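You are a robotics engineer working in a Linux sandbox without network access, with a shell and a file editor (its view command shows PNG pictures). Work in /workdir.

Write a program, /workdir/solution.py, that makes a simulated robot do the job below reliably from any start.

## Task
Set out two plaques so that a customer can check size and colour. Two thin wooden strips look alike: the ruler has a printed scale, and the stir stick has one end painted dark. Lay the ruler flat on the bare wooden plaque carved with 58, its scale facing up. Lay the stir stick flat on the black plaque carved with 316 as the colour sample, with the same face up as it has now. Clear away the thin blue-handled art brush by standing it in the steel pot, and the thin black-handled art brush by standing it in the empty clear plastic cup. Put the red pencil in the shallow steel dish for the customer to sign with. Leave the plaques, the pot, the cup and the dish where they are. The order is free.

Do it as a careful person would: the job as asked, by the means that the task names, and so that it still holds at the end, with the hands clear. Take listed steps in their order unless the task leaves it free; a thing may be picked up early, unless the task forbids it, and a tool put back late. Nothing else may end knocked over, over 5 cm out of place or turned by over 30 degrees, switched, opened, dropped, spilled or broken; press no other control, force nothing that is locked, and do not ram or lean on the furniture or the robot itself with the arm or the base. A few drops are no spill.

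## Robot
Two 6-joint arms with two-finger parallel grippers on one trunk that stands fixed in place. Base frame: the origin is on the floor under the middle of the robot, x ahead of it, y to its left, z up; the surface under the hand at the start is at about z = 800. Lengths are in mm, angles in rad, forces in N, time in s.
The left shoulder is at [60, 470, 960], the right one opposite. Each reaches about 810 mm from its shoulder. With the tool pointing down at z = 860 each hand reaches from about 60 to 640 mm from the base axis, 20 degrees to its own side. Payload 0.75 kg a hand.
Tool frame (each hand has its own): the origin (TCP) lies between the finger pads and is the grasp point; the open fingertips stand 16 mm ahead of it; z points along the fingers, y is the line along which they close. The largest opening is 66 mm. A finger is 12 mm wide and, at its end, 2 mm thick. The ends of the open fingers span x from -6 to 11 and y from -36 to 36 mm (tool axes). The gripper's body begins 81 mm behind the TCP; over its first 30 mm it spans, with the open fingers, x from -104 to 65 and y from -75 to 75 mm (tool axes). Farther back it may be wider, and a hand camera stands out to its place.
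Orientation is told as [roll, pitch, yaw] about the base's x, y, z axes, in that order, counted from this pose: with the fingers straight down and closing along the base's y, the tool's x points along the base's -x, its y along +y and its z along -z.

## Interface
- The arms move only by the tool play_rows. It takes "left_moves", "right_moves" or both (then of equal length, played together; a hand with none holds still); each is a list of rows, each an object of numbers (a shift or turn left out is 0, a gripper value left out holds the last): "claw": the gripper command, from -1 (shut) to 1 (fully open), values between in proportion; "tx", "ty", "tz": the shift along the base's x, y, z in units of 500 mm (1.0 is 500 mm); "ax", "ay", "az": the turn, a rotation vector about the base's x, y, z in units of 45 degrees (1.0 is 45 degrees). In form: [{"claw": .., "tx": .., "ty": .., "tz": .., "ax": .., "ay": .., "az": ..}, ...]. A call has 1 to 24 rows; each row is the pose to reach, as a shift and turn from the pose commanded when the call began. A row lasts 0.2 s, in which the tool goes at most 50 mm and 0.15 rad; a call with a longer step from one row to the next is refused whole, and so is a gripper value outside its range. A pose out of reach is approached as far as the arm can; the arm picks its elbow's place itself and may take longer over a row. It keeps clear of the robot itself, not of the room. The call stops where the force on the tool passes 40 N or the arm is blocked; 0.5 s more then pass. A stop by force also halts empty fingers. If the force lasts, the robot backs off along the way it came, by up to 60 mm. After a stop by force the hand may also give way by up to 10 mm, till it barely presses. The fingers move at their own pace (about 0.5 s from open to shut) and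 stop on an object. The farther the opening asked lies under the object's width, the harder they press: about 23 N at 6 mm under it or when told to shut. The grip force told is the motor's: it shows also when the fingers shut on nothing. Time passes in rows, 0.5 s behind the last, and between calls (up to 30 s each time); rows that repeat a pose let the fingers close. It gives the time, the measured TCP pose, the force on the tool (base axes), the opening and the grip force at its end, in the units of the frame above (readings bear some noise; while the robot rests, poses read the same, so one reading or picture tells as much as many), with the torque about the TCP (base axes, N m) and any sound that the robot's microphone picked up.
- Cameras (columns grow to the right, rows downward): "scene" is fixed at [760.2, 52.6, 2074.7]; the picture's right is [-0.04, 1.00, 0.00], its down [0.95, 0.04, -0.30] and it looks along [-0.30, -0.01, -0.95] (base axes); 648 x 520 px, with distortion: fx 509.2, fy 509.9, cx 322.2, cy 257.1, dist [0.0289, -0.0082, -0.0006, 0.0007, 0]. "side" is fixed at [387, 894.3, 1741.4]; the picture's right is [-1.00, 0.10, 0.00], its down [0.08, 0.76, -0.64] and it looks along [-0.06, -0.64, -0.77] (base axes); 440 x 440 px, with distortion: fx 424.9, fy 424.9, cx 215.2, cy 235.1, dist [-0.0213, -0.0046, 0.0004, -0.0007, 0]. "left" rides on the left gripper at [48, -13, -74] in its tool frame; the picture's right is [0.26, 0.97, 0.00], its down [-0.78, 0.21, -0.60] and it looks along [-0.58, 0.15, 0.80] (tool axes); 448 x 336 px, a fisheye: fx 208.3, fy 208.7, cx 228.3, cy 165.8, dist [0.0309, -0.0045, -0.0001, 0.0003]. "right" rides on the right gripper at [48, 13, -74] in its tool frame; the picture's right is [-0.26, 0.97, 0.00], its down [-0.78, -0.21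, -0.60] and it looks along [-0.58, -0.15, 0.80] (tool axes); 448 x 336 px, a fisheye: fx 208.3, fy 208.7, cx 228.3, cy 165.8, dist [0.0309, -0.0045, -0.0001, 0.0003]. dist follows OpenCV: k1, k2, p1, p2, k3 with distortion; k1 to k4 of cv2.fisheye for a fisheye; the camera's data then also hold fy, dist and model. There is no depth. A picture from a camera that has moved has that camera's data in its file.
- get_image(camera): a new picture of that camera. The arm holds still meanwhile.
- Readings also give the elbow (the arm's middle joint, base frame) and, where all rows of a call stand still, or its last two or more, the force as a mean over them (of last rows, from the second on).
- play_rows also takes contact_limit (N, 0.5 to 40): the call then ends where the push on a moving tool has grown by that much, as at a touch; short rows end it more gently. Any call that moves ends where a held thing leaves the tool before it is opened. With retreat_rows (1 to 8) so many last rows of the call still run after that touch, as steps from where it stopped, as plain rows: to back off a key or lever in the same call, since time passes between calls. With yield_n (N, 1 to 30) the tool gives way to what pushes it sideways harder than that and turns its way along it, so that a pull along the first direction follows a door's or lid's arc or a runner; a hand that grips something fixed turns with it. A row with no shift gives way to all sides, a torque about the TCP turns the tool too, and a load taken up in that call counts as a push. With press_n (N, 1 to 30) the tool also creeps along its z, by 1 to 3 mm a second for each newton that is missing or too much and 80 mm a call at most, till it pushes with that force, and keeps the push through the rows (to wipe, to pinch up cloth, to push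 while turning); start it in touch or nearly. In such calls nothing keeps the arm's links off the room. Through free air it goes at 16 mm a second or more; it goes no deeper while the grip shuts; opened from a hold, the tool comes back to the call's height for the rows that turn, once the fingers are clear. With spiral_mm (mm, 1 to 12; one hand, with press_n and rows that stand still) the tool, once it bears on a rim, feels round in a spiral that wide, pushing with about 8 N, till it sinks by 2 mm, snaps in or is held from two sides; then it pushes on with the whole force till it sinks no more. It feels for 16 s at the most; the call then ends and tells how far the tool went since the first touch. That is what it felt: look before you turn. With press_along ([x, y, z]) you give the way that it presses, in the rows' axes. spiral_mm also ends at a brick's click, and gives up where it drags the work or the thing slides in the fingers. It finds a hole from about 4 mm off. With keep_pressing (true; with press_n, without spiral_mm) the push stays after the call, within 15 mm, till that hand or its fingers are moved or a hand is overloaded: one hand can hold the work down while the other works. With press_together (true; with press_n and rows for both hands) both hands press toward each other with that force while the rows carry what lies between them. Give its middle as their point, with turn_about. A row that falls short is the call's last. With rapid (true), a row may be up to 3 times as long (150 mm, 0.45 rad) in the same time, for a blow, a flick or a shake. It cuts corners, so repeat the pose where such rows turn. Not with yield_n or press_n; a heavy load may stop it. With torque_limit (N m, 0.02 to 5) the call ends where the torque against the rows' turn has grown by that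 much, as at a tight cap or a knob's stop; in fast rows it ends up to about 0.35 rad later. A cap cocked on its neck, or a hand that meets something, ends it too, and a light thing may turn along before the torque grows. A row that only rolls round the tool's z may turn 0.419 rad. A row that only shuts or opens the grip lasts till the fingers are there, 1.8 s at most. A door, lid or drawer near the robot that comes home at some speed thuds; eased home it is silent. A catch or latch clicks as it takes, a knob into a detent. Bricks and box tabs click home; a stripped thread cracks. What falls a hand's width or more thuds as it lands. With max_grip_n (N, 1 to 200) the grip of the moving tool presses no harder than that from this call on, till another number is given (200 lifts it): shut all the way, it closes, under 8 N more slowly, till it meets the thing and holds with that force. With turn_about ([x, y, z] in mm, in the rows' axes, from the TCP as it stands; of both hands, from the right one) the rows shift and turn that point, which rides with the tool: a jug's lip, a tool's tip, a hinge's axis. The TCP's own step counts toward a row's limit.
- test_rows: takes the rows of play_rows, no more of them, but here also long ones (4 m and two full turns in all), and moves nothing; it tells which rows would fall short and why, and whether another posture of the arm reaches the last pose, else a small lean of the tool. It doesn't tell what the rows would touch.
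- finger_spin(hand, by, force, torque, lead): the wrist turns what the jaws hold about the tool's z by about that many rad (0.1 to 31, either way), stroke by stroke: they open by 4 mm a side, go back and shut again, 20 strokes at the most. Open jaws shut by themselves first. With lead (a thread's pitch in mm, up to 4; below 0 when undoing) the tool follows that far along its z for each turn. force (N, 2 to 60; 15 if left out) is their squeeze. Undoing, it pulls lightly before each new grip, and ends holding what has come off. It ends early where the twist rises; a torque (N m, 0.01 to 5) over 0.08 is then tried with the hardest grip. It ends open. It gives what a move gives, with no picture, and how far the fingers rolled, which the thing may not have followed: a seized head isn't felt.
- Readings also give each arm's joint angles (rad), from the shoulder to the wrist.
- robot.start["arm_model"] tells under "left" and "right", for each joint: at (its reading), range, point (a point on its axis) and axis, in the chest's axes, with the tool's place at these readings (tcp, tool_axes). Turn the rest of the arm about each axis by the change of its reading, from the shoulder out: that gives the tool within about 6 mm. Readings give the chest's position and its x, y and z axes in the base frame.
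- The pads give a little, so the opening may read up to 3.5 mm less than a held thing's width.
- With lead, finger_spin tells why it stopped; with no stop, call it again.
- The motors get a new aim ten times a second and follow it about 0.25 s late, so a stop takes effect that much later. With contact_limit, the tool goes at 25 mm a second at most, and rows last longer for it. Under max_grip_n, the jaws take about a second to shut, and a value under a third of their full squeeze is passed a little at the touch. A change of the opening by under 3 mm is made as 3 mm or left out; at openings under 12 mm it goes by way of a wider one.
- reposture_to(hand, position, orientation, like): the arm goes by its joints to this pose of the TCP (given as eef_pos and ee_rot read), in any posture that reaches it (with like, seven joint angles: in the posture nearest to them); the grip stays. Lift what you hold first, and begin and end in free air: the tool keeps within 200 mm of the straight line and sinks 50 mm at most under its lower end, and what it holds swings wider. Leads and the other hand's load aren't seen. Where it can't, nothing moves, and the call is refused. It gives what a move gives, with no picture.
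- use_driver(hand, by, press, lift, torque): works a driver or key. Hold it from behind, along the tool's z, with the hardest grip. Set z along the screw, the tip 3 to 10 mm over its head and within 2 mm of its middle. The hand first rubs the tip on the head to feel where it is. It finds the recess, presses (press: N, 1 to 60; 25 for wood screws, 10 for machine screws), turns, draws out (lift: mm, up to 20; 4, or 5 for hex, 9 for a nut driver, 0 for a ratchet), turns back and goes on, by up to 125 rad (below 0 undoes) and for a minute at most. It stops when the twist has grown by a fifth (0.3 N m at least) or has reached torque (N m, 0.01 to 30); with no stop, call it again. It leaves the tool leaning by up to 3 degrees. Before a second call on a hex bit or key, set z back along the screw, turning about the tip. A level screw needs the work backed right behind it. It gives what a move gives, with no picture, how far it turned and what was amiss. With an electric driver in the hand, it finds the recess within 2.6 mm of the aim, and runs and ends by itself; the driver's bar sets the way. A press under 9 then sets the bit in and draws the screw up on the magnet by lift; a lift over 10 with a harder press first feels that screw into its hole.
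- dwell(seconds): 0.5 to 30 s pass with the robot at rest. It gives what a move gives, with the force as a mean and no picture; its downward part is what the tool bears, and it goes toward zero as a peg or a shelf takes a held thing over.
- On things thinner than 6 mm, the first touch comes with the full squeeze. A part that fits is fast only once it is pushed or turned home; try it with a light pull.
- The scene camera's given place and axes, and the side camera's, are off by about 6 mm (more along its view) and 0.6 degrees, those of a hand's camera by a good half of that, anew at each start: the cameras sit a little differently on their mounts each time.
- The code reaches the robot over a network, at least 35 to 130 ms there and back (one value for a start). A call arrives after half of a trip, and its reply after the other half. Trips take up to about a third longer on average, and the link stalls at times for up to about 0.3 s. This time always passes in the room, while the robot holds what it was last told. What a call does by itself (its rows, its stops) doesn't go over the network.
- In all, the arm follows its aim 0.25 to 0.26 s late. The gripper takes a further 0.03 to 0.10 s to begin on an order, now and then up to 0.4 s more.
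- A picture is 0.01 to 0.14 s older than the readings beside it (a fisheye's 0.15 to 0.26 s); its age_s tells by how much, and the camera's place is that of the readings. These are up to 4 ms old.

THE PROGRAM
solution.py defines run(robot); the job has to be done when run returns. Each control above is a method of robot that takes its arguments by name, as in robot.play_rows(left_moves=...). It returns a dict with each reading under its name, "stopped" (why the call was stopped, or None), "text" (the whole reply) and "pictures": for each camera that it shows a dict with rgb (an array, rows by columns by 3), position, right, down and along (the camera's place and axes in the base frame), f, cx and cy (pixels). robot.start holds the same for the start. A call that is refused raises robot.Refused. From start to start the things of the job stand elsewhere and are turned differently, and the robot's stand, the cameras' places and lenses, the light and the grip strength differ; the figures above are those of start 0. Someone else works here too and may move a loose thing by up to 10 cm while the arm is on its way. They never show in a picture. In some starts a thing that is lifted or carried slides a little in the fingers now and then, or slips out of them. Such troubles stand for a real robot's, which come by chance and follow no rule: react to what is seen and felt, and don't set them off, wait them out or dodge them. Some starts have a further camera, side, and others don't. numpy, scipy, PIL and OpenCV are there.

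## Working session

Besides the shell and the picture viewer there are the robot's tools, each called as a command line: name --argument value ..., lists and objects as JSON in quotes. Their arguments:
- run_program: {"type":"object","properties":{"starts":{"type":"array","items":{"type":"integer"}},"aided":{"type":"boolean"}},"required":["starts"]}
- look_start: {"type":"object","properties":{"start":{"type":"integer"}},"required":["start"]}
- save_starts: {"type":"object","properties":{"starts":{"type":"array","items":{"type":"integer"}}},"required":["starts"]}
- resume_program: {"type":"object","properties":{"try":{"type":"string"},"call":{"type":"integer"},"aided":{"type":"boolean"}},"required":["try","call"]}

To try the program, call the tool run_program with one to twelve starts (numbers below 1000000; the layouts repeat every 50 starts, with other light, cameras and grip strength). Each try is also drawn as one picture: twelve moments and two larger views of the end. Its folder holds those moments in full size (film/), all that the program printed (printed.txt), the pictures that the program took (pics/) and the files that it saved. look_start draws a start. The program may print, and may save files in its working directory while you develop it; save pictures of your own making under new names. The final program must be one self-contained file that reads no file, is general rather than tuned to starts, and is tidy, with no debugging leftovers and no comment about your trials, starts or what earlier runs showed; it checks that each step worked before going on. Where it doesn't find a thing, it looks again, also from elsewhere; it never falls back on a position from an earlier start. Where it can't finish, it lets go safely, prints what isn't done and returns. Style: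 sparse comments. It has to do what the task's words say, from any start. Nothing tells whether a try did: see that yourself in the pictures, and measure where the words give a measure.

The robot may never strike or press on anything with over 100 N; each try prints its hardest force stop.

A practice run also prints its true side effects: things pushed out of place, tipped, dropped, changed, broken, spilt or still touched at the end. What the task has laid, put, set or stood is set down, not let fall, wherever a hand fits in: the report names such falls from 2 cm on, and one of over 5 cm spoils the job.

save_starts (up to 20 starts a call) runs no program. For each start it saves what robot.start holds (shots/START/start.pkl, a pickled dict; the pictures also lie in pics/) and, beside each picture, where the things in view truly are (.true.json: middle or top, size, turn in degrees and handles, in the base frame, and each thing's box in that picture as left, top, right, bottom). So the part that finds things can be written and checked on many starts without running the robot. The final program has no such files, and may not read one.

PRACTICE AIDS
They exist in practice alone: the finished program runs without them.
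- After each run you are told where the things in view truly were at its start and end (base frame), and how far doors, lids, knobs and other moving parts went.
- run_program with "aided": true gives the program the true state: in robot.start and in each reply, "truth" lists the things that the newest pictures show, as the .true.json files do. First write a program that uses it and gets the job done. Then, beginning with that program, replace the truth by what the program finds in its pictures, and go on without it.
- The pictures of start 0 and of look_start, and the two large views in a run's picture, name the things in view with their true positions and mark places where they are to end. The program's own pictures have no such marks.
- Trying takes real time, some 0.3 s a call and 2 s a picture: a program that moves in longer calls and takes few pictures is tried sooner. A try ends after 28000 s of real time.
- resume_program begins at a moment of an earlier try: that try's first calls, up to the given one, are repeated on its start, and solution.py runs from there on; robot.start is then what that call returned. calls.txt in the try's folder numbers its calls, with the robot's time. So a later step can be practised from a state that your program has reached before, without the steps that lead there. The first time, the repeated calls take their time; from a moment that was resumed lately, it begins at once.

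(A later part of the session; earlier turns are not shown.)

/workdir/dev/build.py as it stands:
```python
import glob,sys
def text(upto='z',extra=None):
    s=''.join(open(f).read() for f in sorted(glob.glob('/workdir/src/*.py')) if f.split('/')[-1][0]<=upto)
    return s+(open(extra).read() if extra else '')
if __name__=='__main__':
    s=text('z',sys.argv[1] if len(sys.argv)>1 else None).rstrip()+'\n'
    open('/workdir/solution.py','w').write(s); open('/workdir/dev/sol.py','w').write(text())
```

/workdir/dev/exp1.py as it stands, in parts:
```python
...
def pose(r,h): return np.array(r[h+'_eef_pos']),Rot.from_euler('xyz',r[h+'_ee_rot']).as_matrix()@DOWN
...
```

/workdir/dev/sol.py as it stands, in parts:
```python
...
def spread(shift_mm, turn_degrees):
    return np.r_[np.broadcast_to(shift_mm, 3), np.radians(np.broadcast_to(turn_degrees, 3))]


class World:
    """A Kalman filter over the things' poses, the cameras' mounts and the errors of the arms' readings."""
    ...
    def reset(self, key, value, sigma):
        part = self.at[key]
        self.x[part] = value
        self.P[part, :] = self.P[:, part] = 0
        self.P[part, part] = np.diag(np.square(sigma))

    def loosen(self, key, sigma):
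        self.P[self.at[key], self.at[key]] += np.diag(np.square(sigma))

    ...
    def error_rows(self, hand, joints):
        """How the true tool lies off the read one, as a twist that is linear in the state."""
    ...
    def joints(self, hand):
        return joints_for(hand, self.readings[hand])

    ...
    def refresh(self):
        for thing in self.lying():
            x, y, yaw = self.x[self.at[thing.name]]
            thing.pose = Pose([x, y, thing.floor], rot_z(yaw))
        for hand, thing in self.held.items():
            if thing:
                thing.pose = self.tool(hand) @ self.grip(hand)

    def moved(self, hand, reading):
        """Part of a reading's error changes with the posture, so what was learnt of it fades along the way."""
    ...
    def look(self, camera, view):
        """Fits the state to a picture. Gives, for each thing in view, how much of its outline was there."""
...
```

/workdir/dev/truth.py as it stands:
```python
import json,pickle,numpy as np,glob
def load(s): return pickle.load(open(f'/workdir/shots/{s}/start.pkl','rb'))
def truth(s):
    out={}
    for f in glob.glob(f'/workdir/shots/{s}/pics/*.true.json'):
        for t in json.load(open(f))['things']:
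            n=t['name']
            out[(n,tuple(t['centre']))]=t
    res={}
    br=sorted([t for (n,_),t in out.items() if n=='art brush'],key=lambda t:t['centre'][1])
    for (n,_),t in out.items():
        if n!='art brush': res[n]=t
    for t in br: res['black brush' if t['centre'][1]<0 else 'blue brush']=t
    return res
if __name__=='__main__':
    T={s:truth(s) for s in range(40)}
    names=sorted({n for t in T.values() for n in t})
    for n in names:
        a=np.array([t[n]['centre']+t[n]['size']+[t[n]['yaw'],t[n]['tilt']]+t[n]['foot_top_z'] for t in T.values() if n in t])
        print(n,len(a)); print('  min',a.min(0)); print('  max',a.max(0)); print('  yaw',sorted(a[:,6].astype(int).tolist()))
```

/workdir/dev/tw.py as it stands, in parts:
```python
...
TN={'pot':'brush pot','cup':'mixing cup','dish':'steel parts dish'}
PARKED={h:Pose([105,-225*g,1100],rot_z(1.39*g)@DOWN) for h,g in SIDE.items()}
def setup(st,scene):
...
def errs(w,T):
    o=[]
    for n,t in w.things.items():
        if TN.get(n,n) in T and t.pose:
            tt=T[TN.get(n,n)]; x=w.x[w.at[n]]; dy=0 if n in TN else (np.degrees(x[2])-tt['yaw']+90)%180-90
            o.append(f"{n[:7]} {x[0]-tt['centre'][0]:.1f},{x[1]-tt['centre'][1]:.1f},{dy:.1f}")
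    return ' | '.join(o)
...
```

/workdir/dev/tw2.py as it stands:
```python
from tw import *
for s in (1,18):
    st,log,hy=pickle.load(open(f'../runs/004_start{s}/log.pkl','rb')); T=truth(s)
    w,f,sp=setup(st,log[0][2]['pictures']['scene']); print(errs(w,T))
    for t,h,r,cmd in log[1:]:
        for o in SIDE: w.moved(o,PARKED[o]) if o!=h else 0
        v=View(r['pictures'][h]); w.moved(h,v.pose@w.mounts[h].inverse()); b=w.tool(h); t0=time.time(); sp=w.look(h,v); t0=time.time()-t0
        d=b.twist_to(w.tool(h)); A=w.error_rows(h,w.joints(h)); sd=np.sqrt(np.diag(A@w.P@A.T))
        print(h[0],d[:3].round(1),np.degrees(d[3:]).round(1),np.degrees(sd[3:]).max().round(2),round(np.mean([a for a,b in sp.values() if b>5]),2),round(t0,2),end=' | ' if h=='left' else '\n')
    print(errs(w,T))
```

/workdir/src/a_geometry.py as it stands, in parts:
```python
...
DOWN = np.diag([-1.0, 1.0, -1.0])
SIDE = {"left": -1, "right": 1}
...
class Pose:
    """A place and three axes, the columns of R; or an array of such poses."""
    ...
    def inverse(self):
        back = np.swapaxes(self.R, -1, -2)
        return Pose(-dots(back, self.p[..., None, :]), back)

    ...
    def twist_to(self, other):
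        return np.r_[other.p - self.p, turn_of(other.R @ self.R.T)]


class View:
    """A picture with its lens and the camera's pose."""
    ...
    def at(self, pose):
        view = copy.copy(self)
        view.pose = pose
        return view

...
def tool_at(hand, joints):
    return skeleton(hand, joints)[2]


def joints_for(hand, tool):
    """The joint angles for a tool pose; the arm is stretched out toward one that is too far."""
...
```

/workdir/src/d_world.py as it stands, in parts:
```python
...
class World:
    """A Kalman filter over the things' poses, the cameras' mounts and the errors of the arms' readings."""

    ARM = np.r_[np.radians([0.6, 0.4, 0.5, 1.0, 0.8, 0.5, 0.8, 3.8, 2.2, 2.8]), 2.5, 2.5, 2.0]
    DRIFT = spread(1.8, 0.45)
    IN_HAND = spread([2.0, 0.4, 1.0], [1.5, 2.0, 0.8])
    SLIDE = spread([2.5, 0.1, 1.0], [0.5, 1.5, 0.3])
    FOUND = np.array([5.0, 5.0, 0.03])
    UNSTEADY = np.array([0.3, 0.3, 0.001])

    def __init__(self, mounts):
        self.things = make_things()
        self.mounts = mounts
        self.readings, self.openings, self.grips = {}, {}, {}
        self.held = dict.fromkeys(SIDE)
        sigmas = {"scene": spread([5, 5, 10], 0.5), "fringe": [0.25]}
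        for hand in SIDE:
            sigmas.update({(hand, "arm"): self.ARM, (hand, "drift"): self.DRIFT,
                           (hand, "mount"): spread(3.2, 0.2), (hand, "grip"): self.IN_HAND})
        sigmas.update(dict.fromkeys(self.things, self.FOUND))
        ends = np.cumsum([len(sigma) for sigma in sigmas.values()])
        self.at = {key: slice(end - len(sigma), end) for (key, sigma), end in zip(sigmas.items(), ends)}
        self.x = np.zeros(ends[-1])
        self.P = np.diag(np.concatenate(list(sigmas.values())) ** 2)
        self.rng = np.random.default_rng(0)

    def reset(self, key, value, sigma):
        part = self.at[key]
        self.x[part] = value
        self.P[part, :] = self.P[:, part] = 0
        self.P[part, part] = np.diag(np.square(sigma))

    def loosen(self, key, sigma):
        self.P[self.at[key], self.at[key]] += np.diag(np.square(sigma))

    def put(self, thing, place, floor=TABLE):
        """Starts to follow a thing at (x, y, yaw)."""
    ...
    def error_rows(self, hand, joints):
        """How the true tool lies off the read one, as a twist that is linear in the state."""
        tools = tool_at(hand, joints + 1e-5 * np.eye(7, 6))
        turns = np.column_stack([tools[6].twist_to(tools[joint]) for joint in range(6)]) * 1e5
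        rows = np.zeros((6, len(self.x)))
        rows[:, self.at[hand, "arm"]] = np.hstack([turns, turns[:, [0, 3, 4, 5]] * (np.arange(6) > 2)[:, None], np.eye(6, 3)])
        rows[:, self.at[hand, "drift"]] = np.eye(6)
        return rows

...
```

```bash
cd /workdir/dev; export OMP_NUM_THREADS=1; cat > tw3.py <<'E'
from tw import *
World.DRIFT=spread(6,0.8)
out=[]
for s,f in ((1,'004_start1'),(18,'004_start18')):
    st,log,hy=pickle.load(open(f'../runs/{f}/log.pkl','rb')); T=truth(s)
    w,f,sp=setup(st,log[0][2]['pictures']['scene'])
    # anchor the things at their true places
    for n,t in w.things.items():
        if TN.get(n,n) in T and 'plaque' not in n and n!='pencil':
            x=w.x[w.at[n]].copy(); x[:2]=T[TN.get(n,n)]['centre'][:2]; w.reset(n,x,[.7,.7,.02])
        else: w.loosen(n,[10,10,.02])
    w.refresh(); rec={h:[] for h in SIDE}
    for p in range(2):
      for t,h,r,cmd in log[1:]:
        for o in SIDE: w.moved(o,PARKED[o]) if o!=h else 0
        v=View(r['pictures'][h]); w.moved(h,v.pose@w.mounts[h].inverse()); sp=w.look(h,v)
        A=w.error_rows(h,w.joints(h))
        if p: rec[h].append((w.joints(h),A@w.x,A@w.P@A.T))
    print(errs(w,T))
    for h in SIDE:
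        out.append((s,h,rec[h]))
        if h=='right':
          for q,e,C in rec[h]: print(np.degrees(q).round(),e[:3].round(1),np.degrees(e[3:]).round(1),np.sqrt(np.diag(C))[:3].round(1))
pickle.dump(out,open('post2.pkl','wb'))
E
python tw3.py; cat > fit2.py <<'E'
from tw import *
from scipy.optimize import minimize
out=pickle.load(open('post2.pkl','rb'))
def G(h,q):
    tools=tool_at(h,q+1e-5*np.eye(7,6)); J=np.column_stack([tools[6].twist_to(tools[j]) for j in range(6)])*1e5
    return np.hstack([J,J*(np.arange(6)>2)[:,None],np.eye(6,3),np.vstack([tools[6].R,np.zeros((3,3))])])
W=np.r_[[1/1.5]*3,[1/np.radians(.3)]*3]
for s,h,rec in out:
    A=np.vstack([W[:,None]*G(h,q) for q,e,C in rec]); y=np.concatenate([W*e for q,e,C in rec])
    for name,cols in (('j+c',list(range(6))+[12,13,14]),('j+c+t',list(range(6))+list(range(12,18))),('j+t',list(range(6))+[15,16,17]),('all',list(range(18)))):
        x=np.linalg.lstsq(A[:,cols],y,rcond=1e-9)[0]; r=(y-A[:,cols]@x).reshape(-1,6)/W; rm=np.sqrt((r**2).mean(0))
        print(s,h,name.ljust(6),rm[:3].round(1),np.degrees(rm[3:]),np.array([np.degrees(v) if c<12 else v for v,c in zip(x,cols)]).round(1))
E
python fit2.py
```

```text
ruler -0.6,-1.4,-0.3 | stir st 0.8,-0.1,0.3 | bare pl -1.6,-6.3,-0.1 | black p 0.8,1.6,-0.2 | blue br 0.1,-1.5,-0.0 | black b -0.3,-0.5,-0.4 | pencil 3.5,0.9,-0.6 | pot 0.3,-1.4,0.0 | cup -0.8,-0.7,0.0 | dish 0.1,1.2,0.0
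[  9.  -4. 121.   1.  65. -78.] [ 0.9 -3.7  1.3] [-3.8  0.1 -1.1] [1.2 1.3 0.8]
[ 24.  38.  60.   1.  84. -62.] [ 2.7 -0.9  0. ] [-4.2 -0.7 -2.4] [1.1 1.2 0.4]
[-13. -21. 126.  24.  60. 151.] [-5.  -1.4 -3.2] [-2.5  2.1 -1.2] [1.5 1.2 0.8]
[36. 15. 73.  1. 92.  4.] [ 4.4 -1.4  0.4] [-3.8 -1.7 -3.1] [1.1 1.1 0.5]
[ 8.  1. 94.  1. 87. -2.] [ 3.  -2.6  1.8] [-4.2  0.1 -2.6] [1.3 1.7 0.6]
[ 26.  -4. 124.  69.  40. 116.] [-8.9  2.3 -6.6] [-2.5  1.5  1.3] [1.1 1.  0.7]
[-1. 11. 79.  1. 91. -1.] [ 2.2 -2.6  1.7] [-4.1  0.9 -3. ] [1.7 2.2 1.3]
[ 45.  31.  53.   1.  97. -37.] [ 2.7  0.2 -1.6] [-3.4 -2.4 -3.2] [1.  1.  0.5]
[-9. 13. 77.  0. 91. 46.] [ 0.9 -2.9  1.1] [-4.2  1.4 -3. ] [1.9 2.2 1. ]
[-6. 13. 77.  0. 91. 45.] [ 0.7 -2.9  1. ] [-4.2  1.4 -3.1] [1.8 2.  1. ]
[ 42.   8.  92.  19.  61. 103.] [ 1.3 -1.5 -5.8] [-3.3 -0.5 -1.6] [0.9 1.  0.5]
[ 18.  30.  56.   1.  96. -84.] [ 3.  -0.9 -1.1] [-4.3 -0.2 -3.2] [1.2 1.4 0.4]
[  26.  -19.  137.  -67.   55. -109.] [6.8 6.6 9.2] [-1.  -3.3  0.1] [1.5 1.5 0.9]
[ 30.  12.  80.  25.  77. 143.] [ 0.5 -3.2 -5.9] [-4.   0.3 -2.1] [1.1 1.1 0.5]
[  13.   -0.  101.   -9.   56. -130.] [1.2 1.5 0.9] [-2.5 -0.4 -1.9] [1.3 1.2 0.5]
[  38.   18.   78.  -27.   76. -141.] [3.8 1.5 4.4] [-2.2 -2.7 -2.6] [1.2 1.2 0.4]
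ruler 0.1,-0.8,0.3 | stir st 0.5,0.3,-0.2 | bare pl -0.3,-1.3,-0.2 | black p 0.2,-5.2,-0.0 | blue br -0.5,-0.9,0.3 | black b 0.7,0.5,-0.2 | pencil -3.7,-20.8,-0.5 | pot 0.6,-0.4,0.0 | cup -0.2,-0.6,0.0 | dish -0.4,0.3,0.0
[  9.  -4. 121.   1.  63. -77.] [ 2.6  0.5 -0.1] [-5.2 -2.2  7.9] [1.1 1.1 0.6]
[ 24.  38.  61.   1.  83. -62.] [ 1.8  3.7 -1.3] [-5.  -3.8  5.9] [1.  1.1 0.4]
[-13. -20. 126.  24.  60. 150.] [-4.8 -4.4 -5.4] [-7.3 -0.9  5.8] [1.3 1.1 0.6]
[36. 15. 74.  1. 92.  5.] [6.5 3.7 0.5] [-4.2 -4.3  4.7] [1.  1.  0.6]
[ 9.  1. 94.  1. 87. -1.] [ 4.8 -1.4  0.7] [-5.9 -2.1  5.6] [1.1 1.3 0.5]
[ 26.  -4. 124.  71.  40. 115.] [-11.6   5.8 -13.7] [-6.1 -5.6  5.7] [1.1 0.9 0.4]
[-0. 11. 79.  1. 90. -1.] [ 2.4 -2.5  0.7] [-6.  -1.2  4.9] [1.3 2.  0.6]
[ 46.  31.  54.   1.  95. -37.] [ 2.5  7.6 -0.7] [-3.6 -5.4  4.6] [1.1 1.  0.7]
[-9. 13. 77.  0. 91. 46.] [ 1.2 -3.7  0.8] [-6.4 -0.3  5.2] [1.6 2.  0.9]
[-6. 13. 78.  0. 90. 45.] [ 0.4 -4.5  2. ] [-6.4 -0.5  4.8] [1.5 1.8 0.9]
[ 42.   8.  92.  19.  61. 103.] [ 1.   3.2 -5.2] [-4.1 -6.3  5.3] [0.9 1.  0.6]
[ 18.  29.  58.   1.  94. -84.] [ 4.2  3.9 -1. ] [-5.3 -2.6  4.6] [1.1 1.1 0.4]
[  26.  -19.  138.  -67.   55. -109.] [ 7.5 17.5 11.4] [-6.2 -0.8  7.3] [1.3 1.5 1. ]
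[ 30.  12.  81.  25.  77. 143.] [ 0.7  1.8 -8.4] [-4.7 -5.5  4.5] [1.1 1.  0.6]
[  13.   -1.  102.   -9.   54. -130.] [1.9 6.1 3.7] [-7.1 -2.4  6.1] [1.2 1.2 0.4]
[  38.   17.   78.  -27.   75. -140.] [2.7 9.2 7.6] [-5.4 -3.7  5.8] [1.  1.  0.5]
1 left j+c    [1.5 0.7 0.9] [0.19 0.37 0.12] [-0.2  0.  -0.5  0.1  1.5  1.6  2.4  0.7 -0.5]
1 left j+c+t  [1.5 0.6 0.9] [0.19 0.37 0.13] [-0.2 -0.  -0.5  0.1  1.6  1.6  3.   0.2 -2.4  0.1 -0.5 -1.8]
1 left j+t    [1.6 0.8 1.2] [0.19 0.37 0.13] [-0.3  0.4 -0.8  0.   1.6  1.5 -0.5 -0.3  0.1]
1 left all    [1.4 0.5 0.7] [0.19 0.36 0.13] [-0.4 -0.  -0.3  0.4  1.6  0.8  0.3 -0.1 -0.1 -0.4 -0.   0.8  3.4 -0.3 -2.   0.3 -0.2 -2.1]
1 right j+c    [1.1 1.1 1. ] [0.11 0.23 0.15] [ 1.1  0.3  0.  -4.1  0.4  4.   1.5  3.5  2.5]
1 right j+c+t  [0.8 0.7 0.9] [0.12 0.22 0.1 ] [ 1.   0.4 -0.3 -4.1  0.6  3.9  1.1  3.8 -0.3 -0.8  0.1 -2.4]
1 right j+t    [1.  1.4 0.9] [0.18 0.29 0.16] [ 1.4  0.8 -0.7 -4.1  0.6  4.3 -0.8  0.1 -2.6]
1 right all    [0.7 0.6 0.6] [0.12 0.18 0.08] [ 1.2  0.7  0.1 -3.7  0.6  1.8 -0.5 -0.3 -0.3 -0.4  0.1  1.8  2.6  2.2  3.7 -0.7 -0.2 -2.2]
18 left j+c    [0.8 0.9 0.8] [0.15 0.24 0.14] [ 0.2 -0.  -0.1 -0.8  2.2 -1.3  7.4  1.   0.4]
18 left j+c+t  [0.8 0.8 0.7] [0.15 0.24 0.14] [ 0.2 -0.  -0.1 -0.8  2.3 -1.3  7.6  0.7 -0.4 -0.1 -0.3 -0.7]
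18 left j+t    [1.9 2.  2. ] [0.18 0.33 0.2 ] [-0.1  1.  -1.4 -0.8  2.4 -1.5 -0.5 -0.5  0.7]
18 left all    [0.8 0.8 0.7] [0.15 0.24 0.14] [ 0.1  0.1 -0.2 -0.8  2.5 -0.6  0.1  0.   0.   0.  -0.2 -0.6  7.8  0.1 -0.9 -0.1 -0.4 -1.4]
18 right j+c    [1.1 1.5 1.2] [0.11 0.18 0.16] [ 1.8  0.3 -0.1 -6.1 -1.4 -3.2 -3.9  6.2  1.6]
18 right j+c+t  [0.9 0.8 0.9] [0.12 0.17 0.11] [ 1.7  0.4 -0.4 -6.1 -1.2 -3.3 -4.4  6.6 -0.6 -1.4  0.2 -1.9]
18 right j+t    [2.1 1.9 0.9] [0.23 0.32 0.25] [ 2.6 -0.   0.2 -6.1 -1.3 -2.5 -1.2  0.1 -1.1]
18 right all    [0.8 0.8 0.8] [0.12 0.17 0.11] [ 1.7  0.5 -0.3 -5.7 -1.3 -1.7 -0.  -0.1 -0.1 -0.5  0.1 -1.7 -4.2  5.8  0.5 -1.4  0.  -1.6]
```

```bash
cd /workdir; python - <<'E'
s=open('src/d_world.py').read()
s=s.replace("ARM = np.r_[np.radians([0.6, 0.4, 0.5, 1.0, 0.8, 0.5, 0.8, 3.8, 2.2, 2.8]), 2.5, 2.5, 2.0]","ARM = np.r_[np.radians([1.3, 0.4, 0.4, 4.0, 2.4, 2.8]), 7, 7, 3]")
s=s.replace("DRIFT = spread(1.8, 0.45)","DRIFT = spread(1.6, 0.35)")
s=s.replace("np.hstack([turns, turns[:, [0, 3, 4, 5]] * (np.arange(6) > 2)[:, None], np.eye(6, 3)])","np.hstack([turns, np.eye(6, 3)])")
s=s.replace('''        self.rng = np.random.default_rng(0)

    def reset''','''        self.rng = np.random.default_rng(0)
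        # The joints' offsets mostly cancel at the fingertips where the tool points down.
        for hand, place in itertools.product(SIDE, ([350, 400, 900], [450, 150, 900])):
            rows = self.error_rows(hand, joints_for(hand, Pose(np.multiply(place, [1, -SIDE[hand], 1]), DOWN)))
            self.measure(rows[:3], np.zeros(3), 5.0)

    def measure(self, rows, surprise, noise):
        gain = self.P @ rows.T @ np.linalg.inv(rows @ self.P @ rows.T + noise ** 2 * np.eye(len(rows)))
        self.x = self.x + gain @ surprise
        self.P = self.P - gain @ rows @ self.P

    def reset''')
open('src/d_world.py','w').write(s)
E
cd dev; export OMP_NUM_THREADS=1; python build.py; python tw2.py
```

```text
ruler -3.1,-1.5,-0.2 | stir st -3.0,-0.4,0.4 | bare pl -2.6,-5.3,0.3 | black p -2.6,2.1,-0.0 | blue br -3.1,-0.9,-0.2 | black b -3.7,-1.9,-0.1 | pencil -0.2,-0.4,-0.4 | pot -2.4,-0.8,0.0 | cup -3.2,-1.6,0.0 | dish -2.8,0.7,0.0
l [-3.3  0.9  2.6] [0.4 1.2 1.9] 0.26 0.97 0.23 | l [ 0.1 -0.7 -0.5] [ 0.1  0.5 -0.1] 0.26 0.84 0.13 | l [0.4 1.3 0.2] [ 0.1 -0.4 -0.1] 0.26 0.96 0.12 | l [-0.2  0.6  0.3] [ 0.  -0.2  0.1] 0.23 0.96 0.15 | l [-1.1 -0.4  0.8] [-0.1 -0.3 -0.1] 0.25 0.93 0.12 | l [-0.2 -0.  -1.3] [ 0.1 -0.  -0.2] 0.24 0.88 0.15 | l [-0.9  0.2 -0.8] [ 0.  -0.2  0.2] 0.24 0.94 0.12 | l [-0.  -0.4  1.1] [ 0.2 -0.2 -0. ] 0.23 0.97 0.14 | l [ 0.3 -0.2  0.3] [ 0.1  0.1 -0. ] 0.23 0.99 0.14 | l [0.3 0.5 0.4] [-0.1 -0.1 -0. ] 0.23 0.87 0.16 | l [ 1.5  0.2 -0.8] [0.  0.2 0.1] 0.24 0.96 0.13 | l [-1.   0.   0.4] [-0.1 -0.3 -0.1] 0.24 0.99 0.12 | l [ 1.9  0.5 -0.6] [-0.   0.2  0. ] 0.24 0.94 0.14 | l [ 0.3 -0.1 -0.1] [ 0.1  0.  -0.1] 0.31 0.96 0.11 | l [-0.2 -1.2  0.5] [ 0.1 -0.2  0.2] 0.25 0.97 0.12 | l [-0.6  1.5 -0.1] [-0.2 -0.1 -0.2] 0.23 0.94 0.14 | r [-1.3 -4.9  1.9] [-3.9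  0.2 -1. ] 0.24 0.87 0.2
r [-0.   1.5 -1.8] [-0.   0.3 -0.1] 0.23 1.0 0.13
r [-1.5 -1.3  1. ] [-0.3 -0.4  0. ] 0.22 0.87 0.16
r [ 0.5  0.5 -0. ] [-0.2  0.1 -0.2] 0.23 0.95 0.14
r [1.6 0.6 0.7] [ 0.1 -0.1  0. ] 0.23 0.88 0.13
r [-2.2 -2.4 -1.4] [-0.3  0.   0.2] 0.22 0.85 0.16
r [1.3 0.5 0.7] [ 0.1 -0.  -0.2] 0.24 1.0 0.12
r [-1.1  1.3 -1.9] [-0.1  0.1  0. ] 0.23 0.84 0.14
r [ 0.6 -0.5  0.7] [-0.1  0.  -0.2] 0.26 0.98 0.11
r [-0.4  0.  -0.1] [-0.1  0.2 -0.1] 0.25 1.0 0.09
r [ 0.8 -0.5 -1.5] [-0.1 -0.   0.1] 0.21 0.89 0.15
r [ 0.5  0.5 -0.5] [ 0.   0.3 -0.1] 0.22 0.92 0.17
r [-1.  -0.3 -0.7] [ 0.  -0.1 -0.5] 0.23 0.99 0.12
r [-0.  -1.6  0.5] [-0.1  0.   0.1] 0.21 0.93 0.15
r [-0.6  1.7 -0.4] [-0.1  0.1 -0.1] 0.22 0.92 0.15
r [-0.2 -0.3 -1. ] [-0.   0.1 -0.3] 0.22 0.98 0.14
ruler -2.7,-2.0,-0.3 | stir st -1.7,-0.5,0.3 | bare pl -3.4,-5.1,-0.1 | black p -1.7,2.0,-0.2 | blue br -2.5,-1.4,-0.0 | black b -2.5,-1.3,-0.4 | pencil 0.9,0.4,-0.6 | pot -2.1,-1.7,0.0 | cup -3.1,-1.2,0.0 | dish -2.4,0.8,0.0
ruler 15.5,-4.2,1.0 | stir st 10.0,-5.5,0.6 | bare pl 15.5,-2.2,0.4 | black p 8.3,-4.2,0.6 | blue br 7.2,-9.3,1.6 | black b 16.3,-3.5,-0.1 | pencil 11.9,-5.1,0.3 | pot 12.0,-5.0,0.0 | cup 13.1,-6.7,0.0 | dish 4.7,-6.3,0.0
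l [ 2.7 -3.7  1.6] [ 0.9  2.1 -0.9] 0.25 0.91 0.25 | l [ 3.7  5.3 -0.3] [-0.1 -0.1  0.1] 0.24 0.96 0.14 | l [ 0.4 -0.6 -1.6] [ 0.3  0.1 -0.1] 0.25 0.9 0.12 | l [ 0.1 -0.3 -0. ] [-0.2  0.1  0.1] 0.25 0.92 0.16 | l [-0.   0.1  1.2] [ 0.  -0.4  0.1] 0.28 0.92 0.12 | l [ 1.  -0.5 -0.5] [ 0.2 -0.1 -0.5] 0.23 0.94 0.15 | l [-0.3  0.3 -0.5] [-0.4 -0.   0.3] 0.24 0.96 0.12 | l [-0.3  0.7  1.2] [ 0.1 -0.1 -0.1] 0.23 0.98 0.14 | l [ 1.3 -1.2  0.7] [ 0.   0.1 -0.2] 0.22 0.98 0.16 | l [ 0.5  0.5 -0.4] [ 0.2 -0.2  0.1] 0.23 0.92 0.16 | l [ 0.2 -0.3 -0.1] [-0.1  0.2  0.2] 0.22 0.99 0.14 | l [-0.1  0.6 -0.1] [-0.2 -0.1 -0.1] 0.23 0.98 0.12 | l [ 1.6  1.1 -0. ] [-0.1  0.2  0.1] 0.23 0.97 0.14 | l [ 0.1 -0.5 -0.4] [ 0.  -0.   0.1] 0.3 0.94 0.11 | l [ 0.4 -0.2  0.3] [-0.  -0.1  0.1] 0.25 0.99 0.12 | l [-1.1 -0.6 -0.3] [ 0.1  0.  -0.1] 0.23 0.93 0.15 | r [13.  -4.5 -0.2] [-5.3 -2.2  8.4] 0.24 0.93 0.24
r [ 1.2 -3.8 -0.5] [-0.1  0.2 -0. ] 0.23 0.96 0.13
r [ 1.5 -3.9  0.5] [ 0.1 -0.3 -0.1] 0.23 0.94 0.15
r [ 1.1 -0.1  0.6] [-0.1  0.2 -0.2] 0.23 0.92 0.14
r [1.6 0.6 0.5] [-0.1 -0.   0.1] 0.23 0.92 0.14
r [-1.3 -2.6 -2.8] [-0.2 -0.1  0.2] 0.22 0.9 0.16
r [0.8 0.3 1.6] [ 0.1  0.  -0.3] 0.23 0.97 0.12
r [-0.7  1.  -0.8] [-0.2  0.1 -0. ] 0.22 0.94 0.14
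r [ 0.6 -0.9  1. ] [-0.2 -0.1 -0. ] 0.25 0.95 0.12
r [-1.2 -0.7  1. ] [-0.1  0.1 -0.3] 0.24 1.0 0.1
r [ 1.  -0.7 -1.1] [-0.   0.1  0.1] 0.21 0.93 0.17
r [0.6 1.4 0.2] [ 0.   0.4 -0.2] 0.21 1.0 0.16
r [-1.7 -0.1 -1.5] [-0.  -0.2 -0.5] 0.23 1.0 0.13
r [ 0.5 -1.3 -0.5] [-0.1  0.   0.3] 0.21 0.87 0.15
r [-0.7  1.4 -0.4] [ 0.  -0.  -0.1] 0.21 0.98 0.14
r [-1.6 -0.3 -1.4] [-0.   0.1 -0.1] 0.21 0.95 0.14
ruler 10.3,-5.1,0.7 | stir st 6.8,-4.0,0.3 | bare pl 10.0,-2.0,0.1 | black p 6.2,-3.9,0.4 | blue br 4.7,-6.5,0.9 | black b 11.2,-5.7,0.2 | pencil 7.0,-2.6,0.0 | pot 8.9,-4.5,0.0 | cup 8.3,-5.7,0.0 | dish 2.6,-4.0,0.0
```

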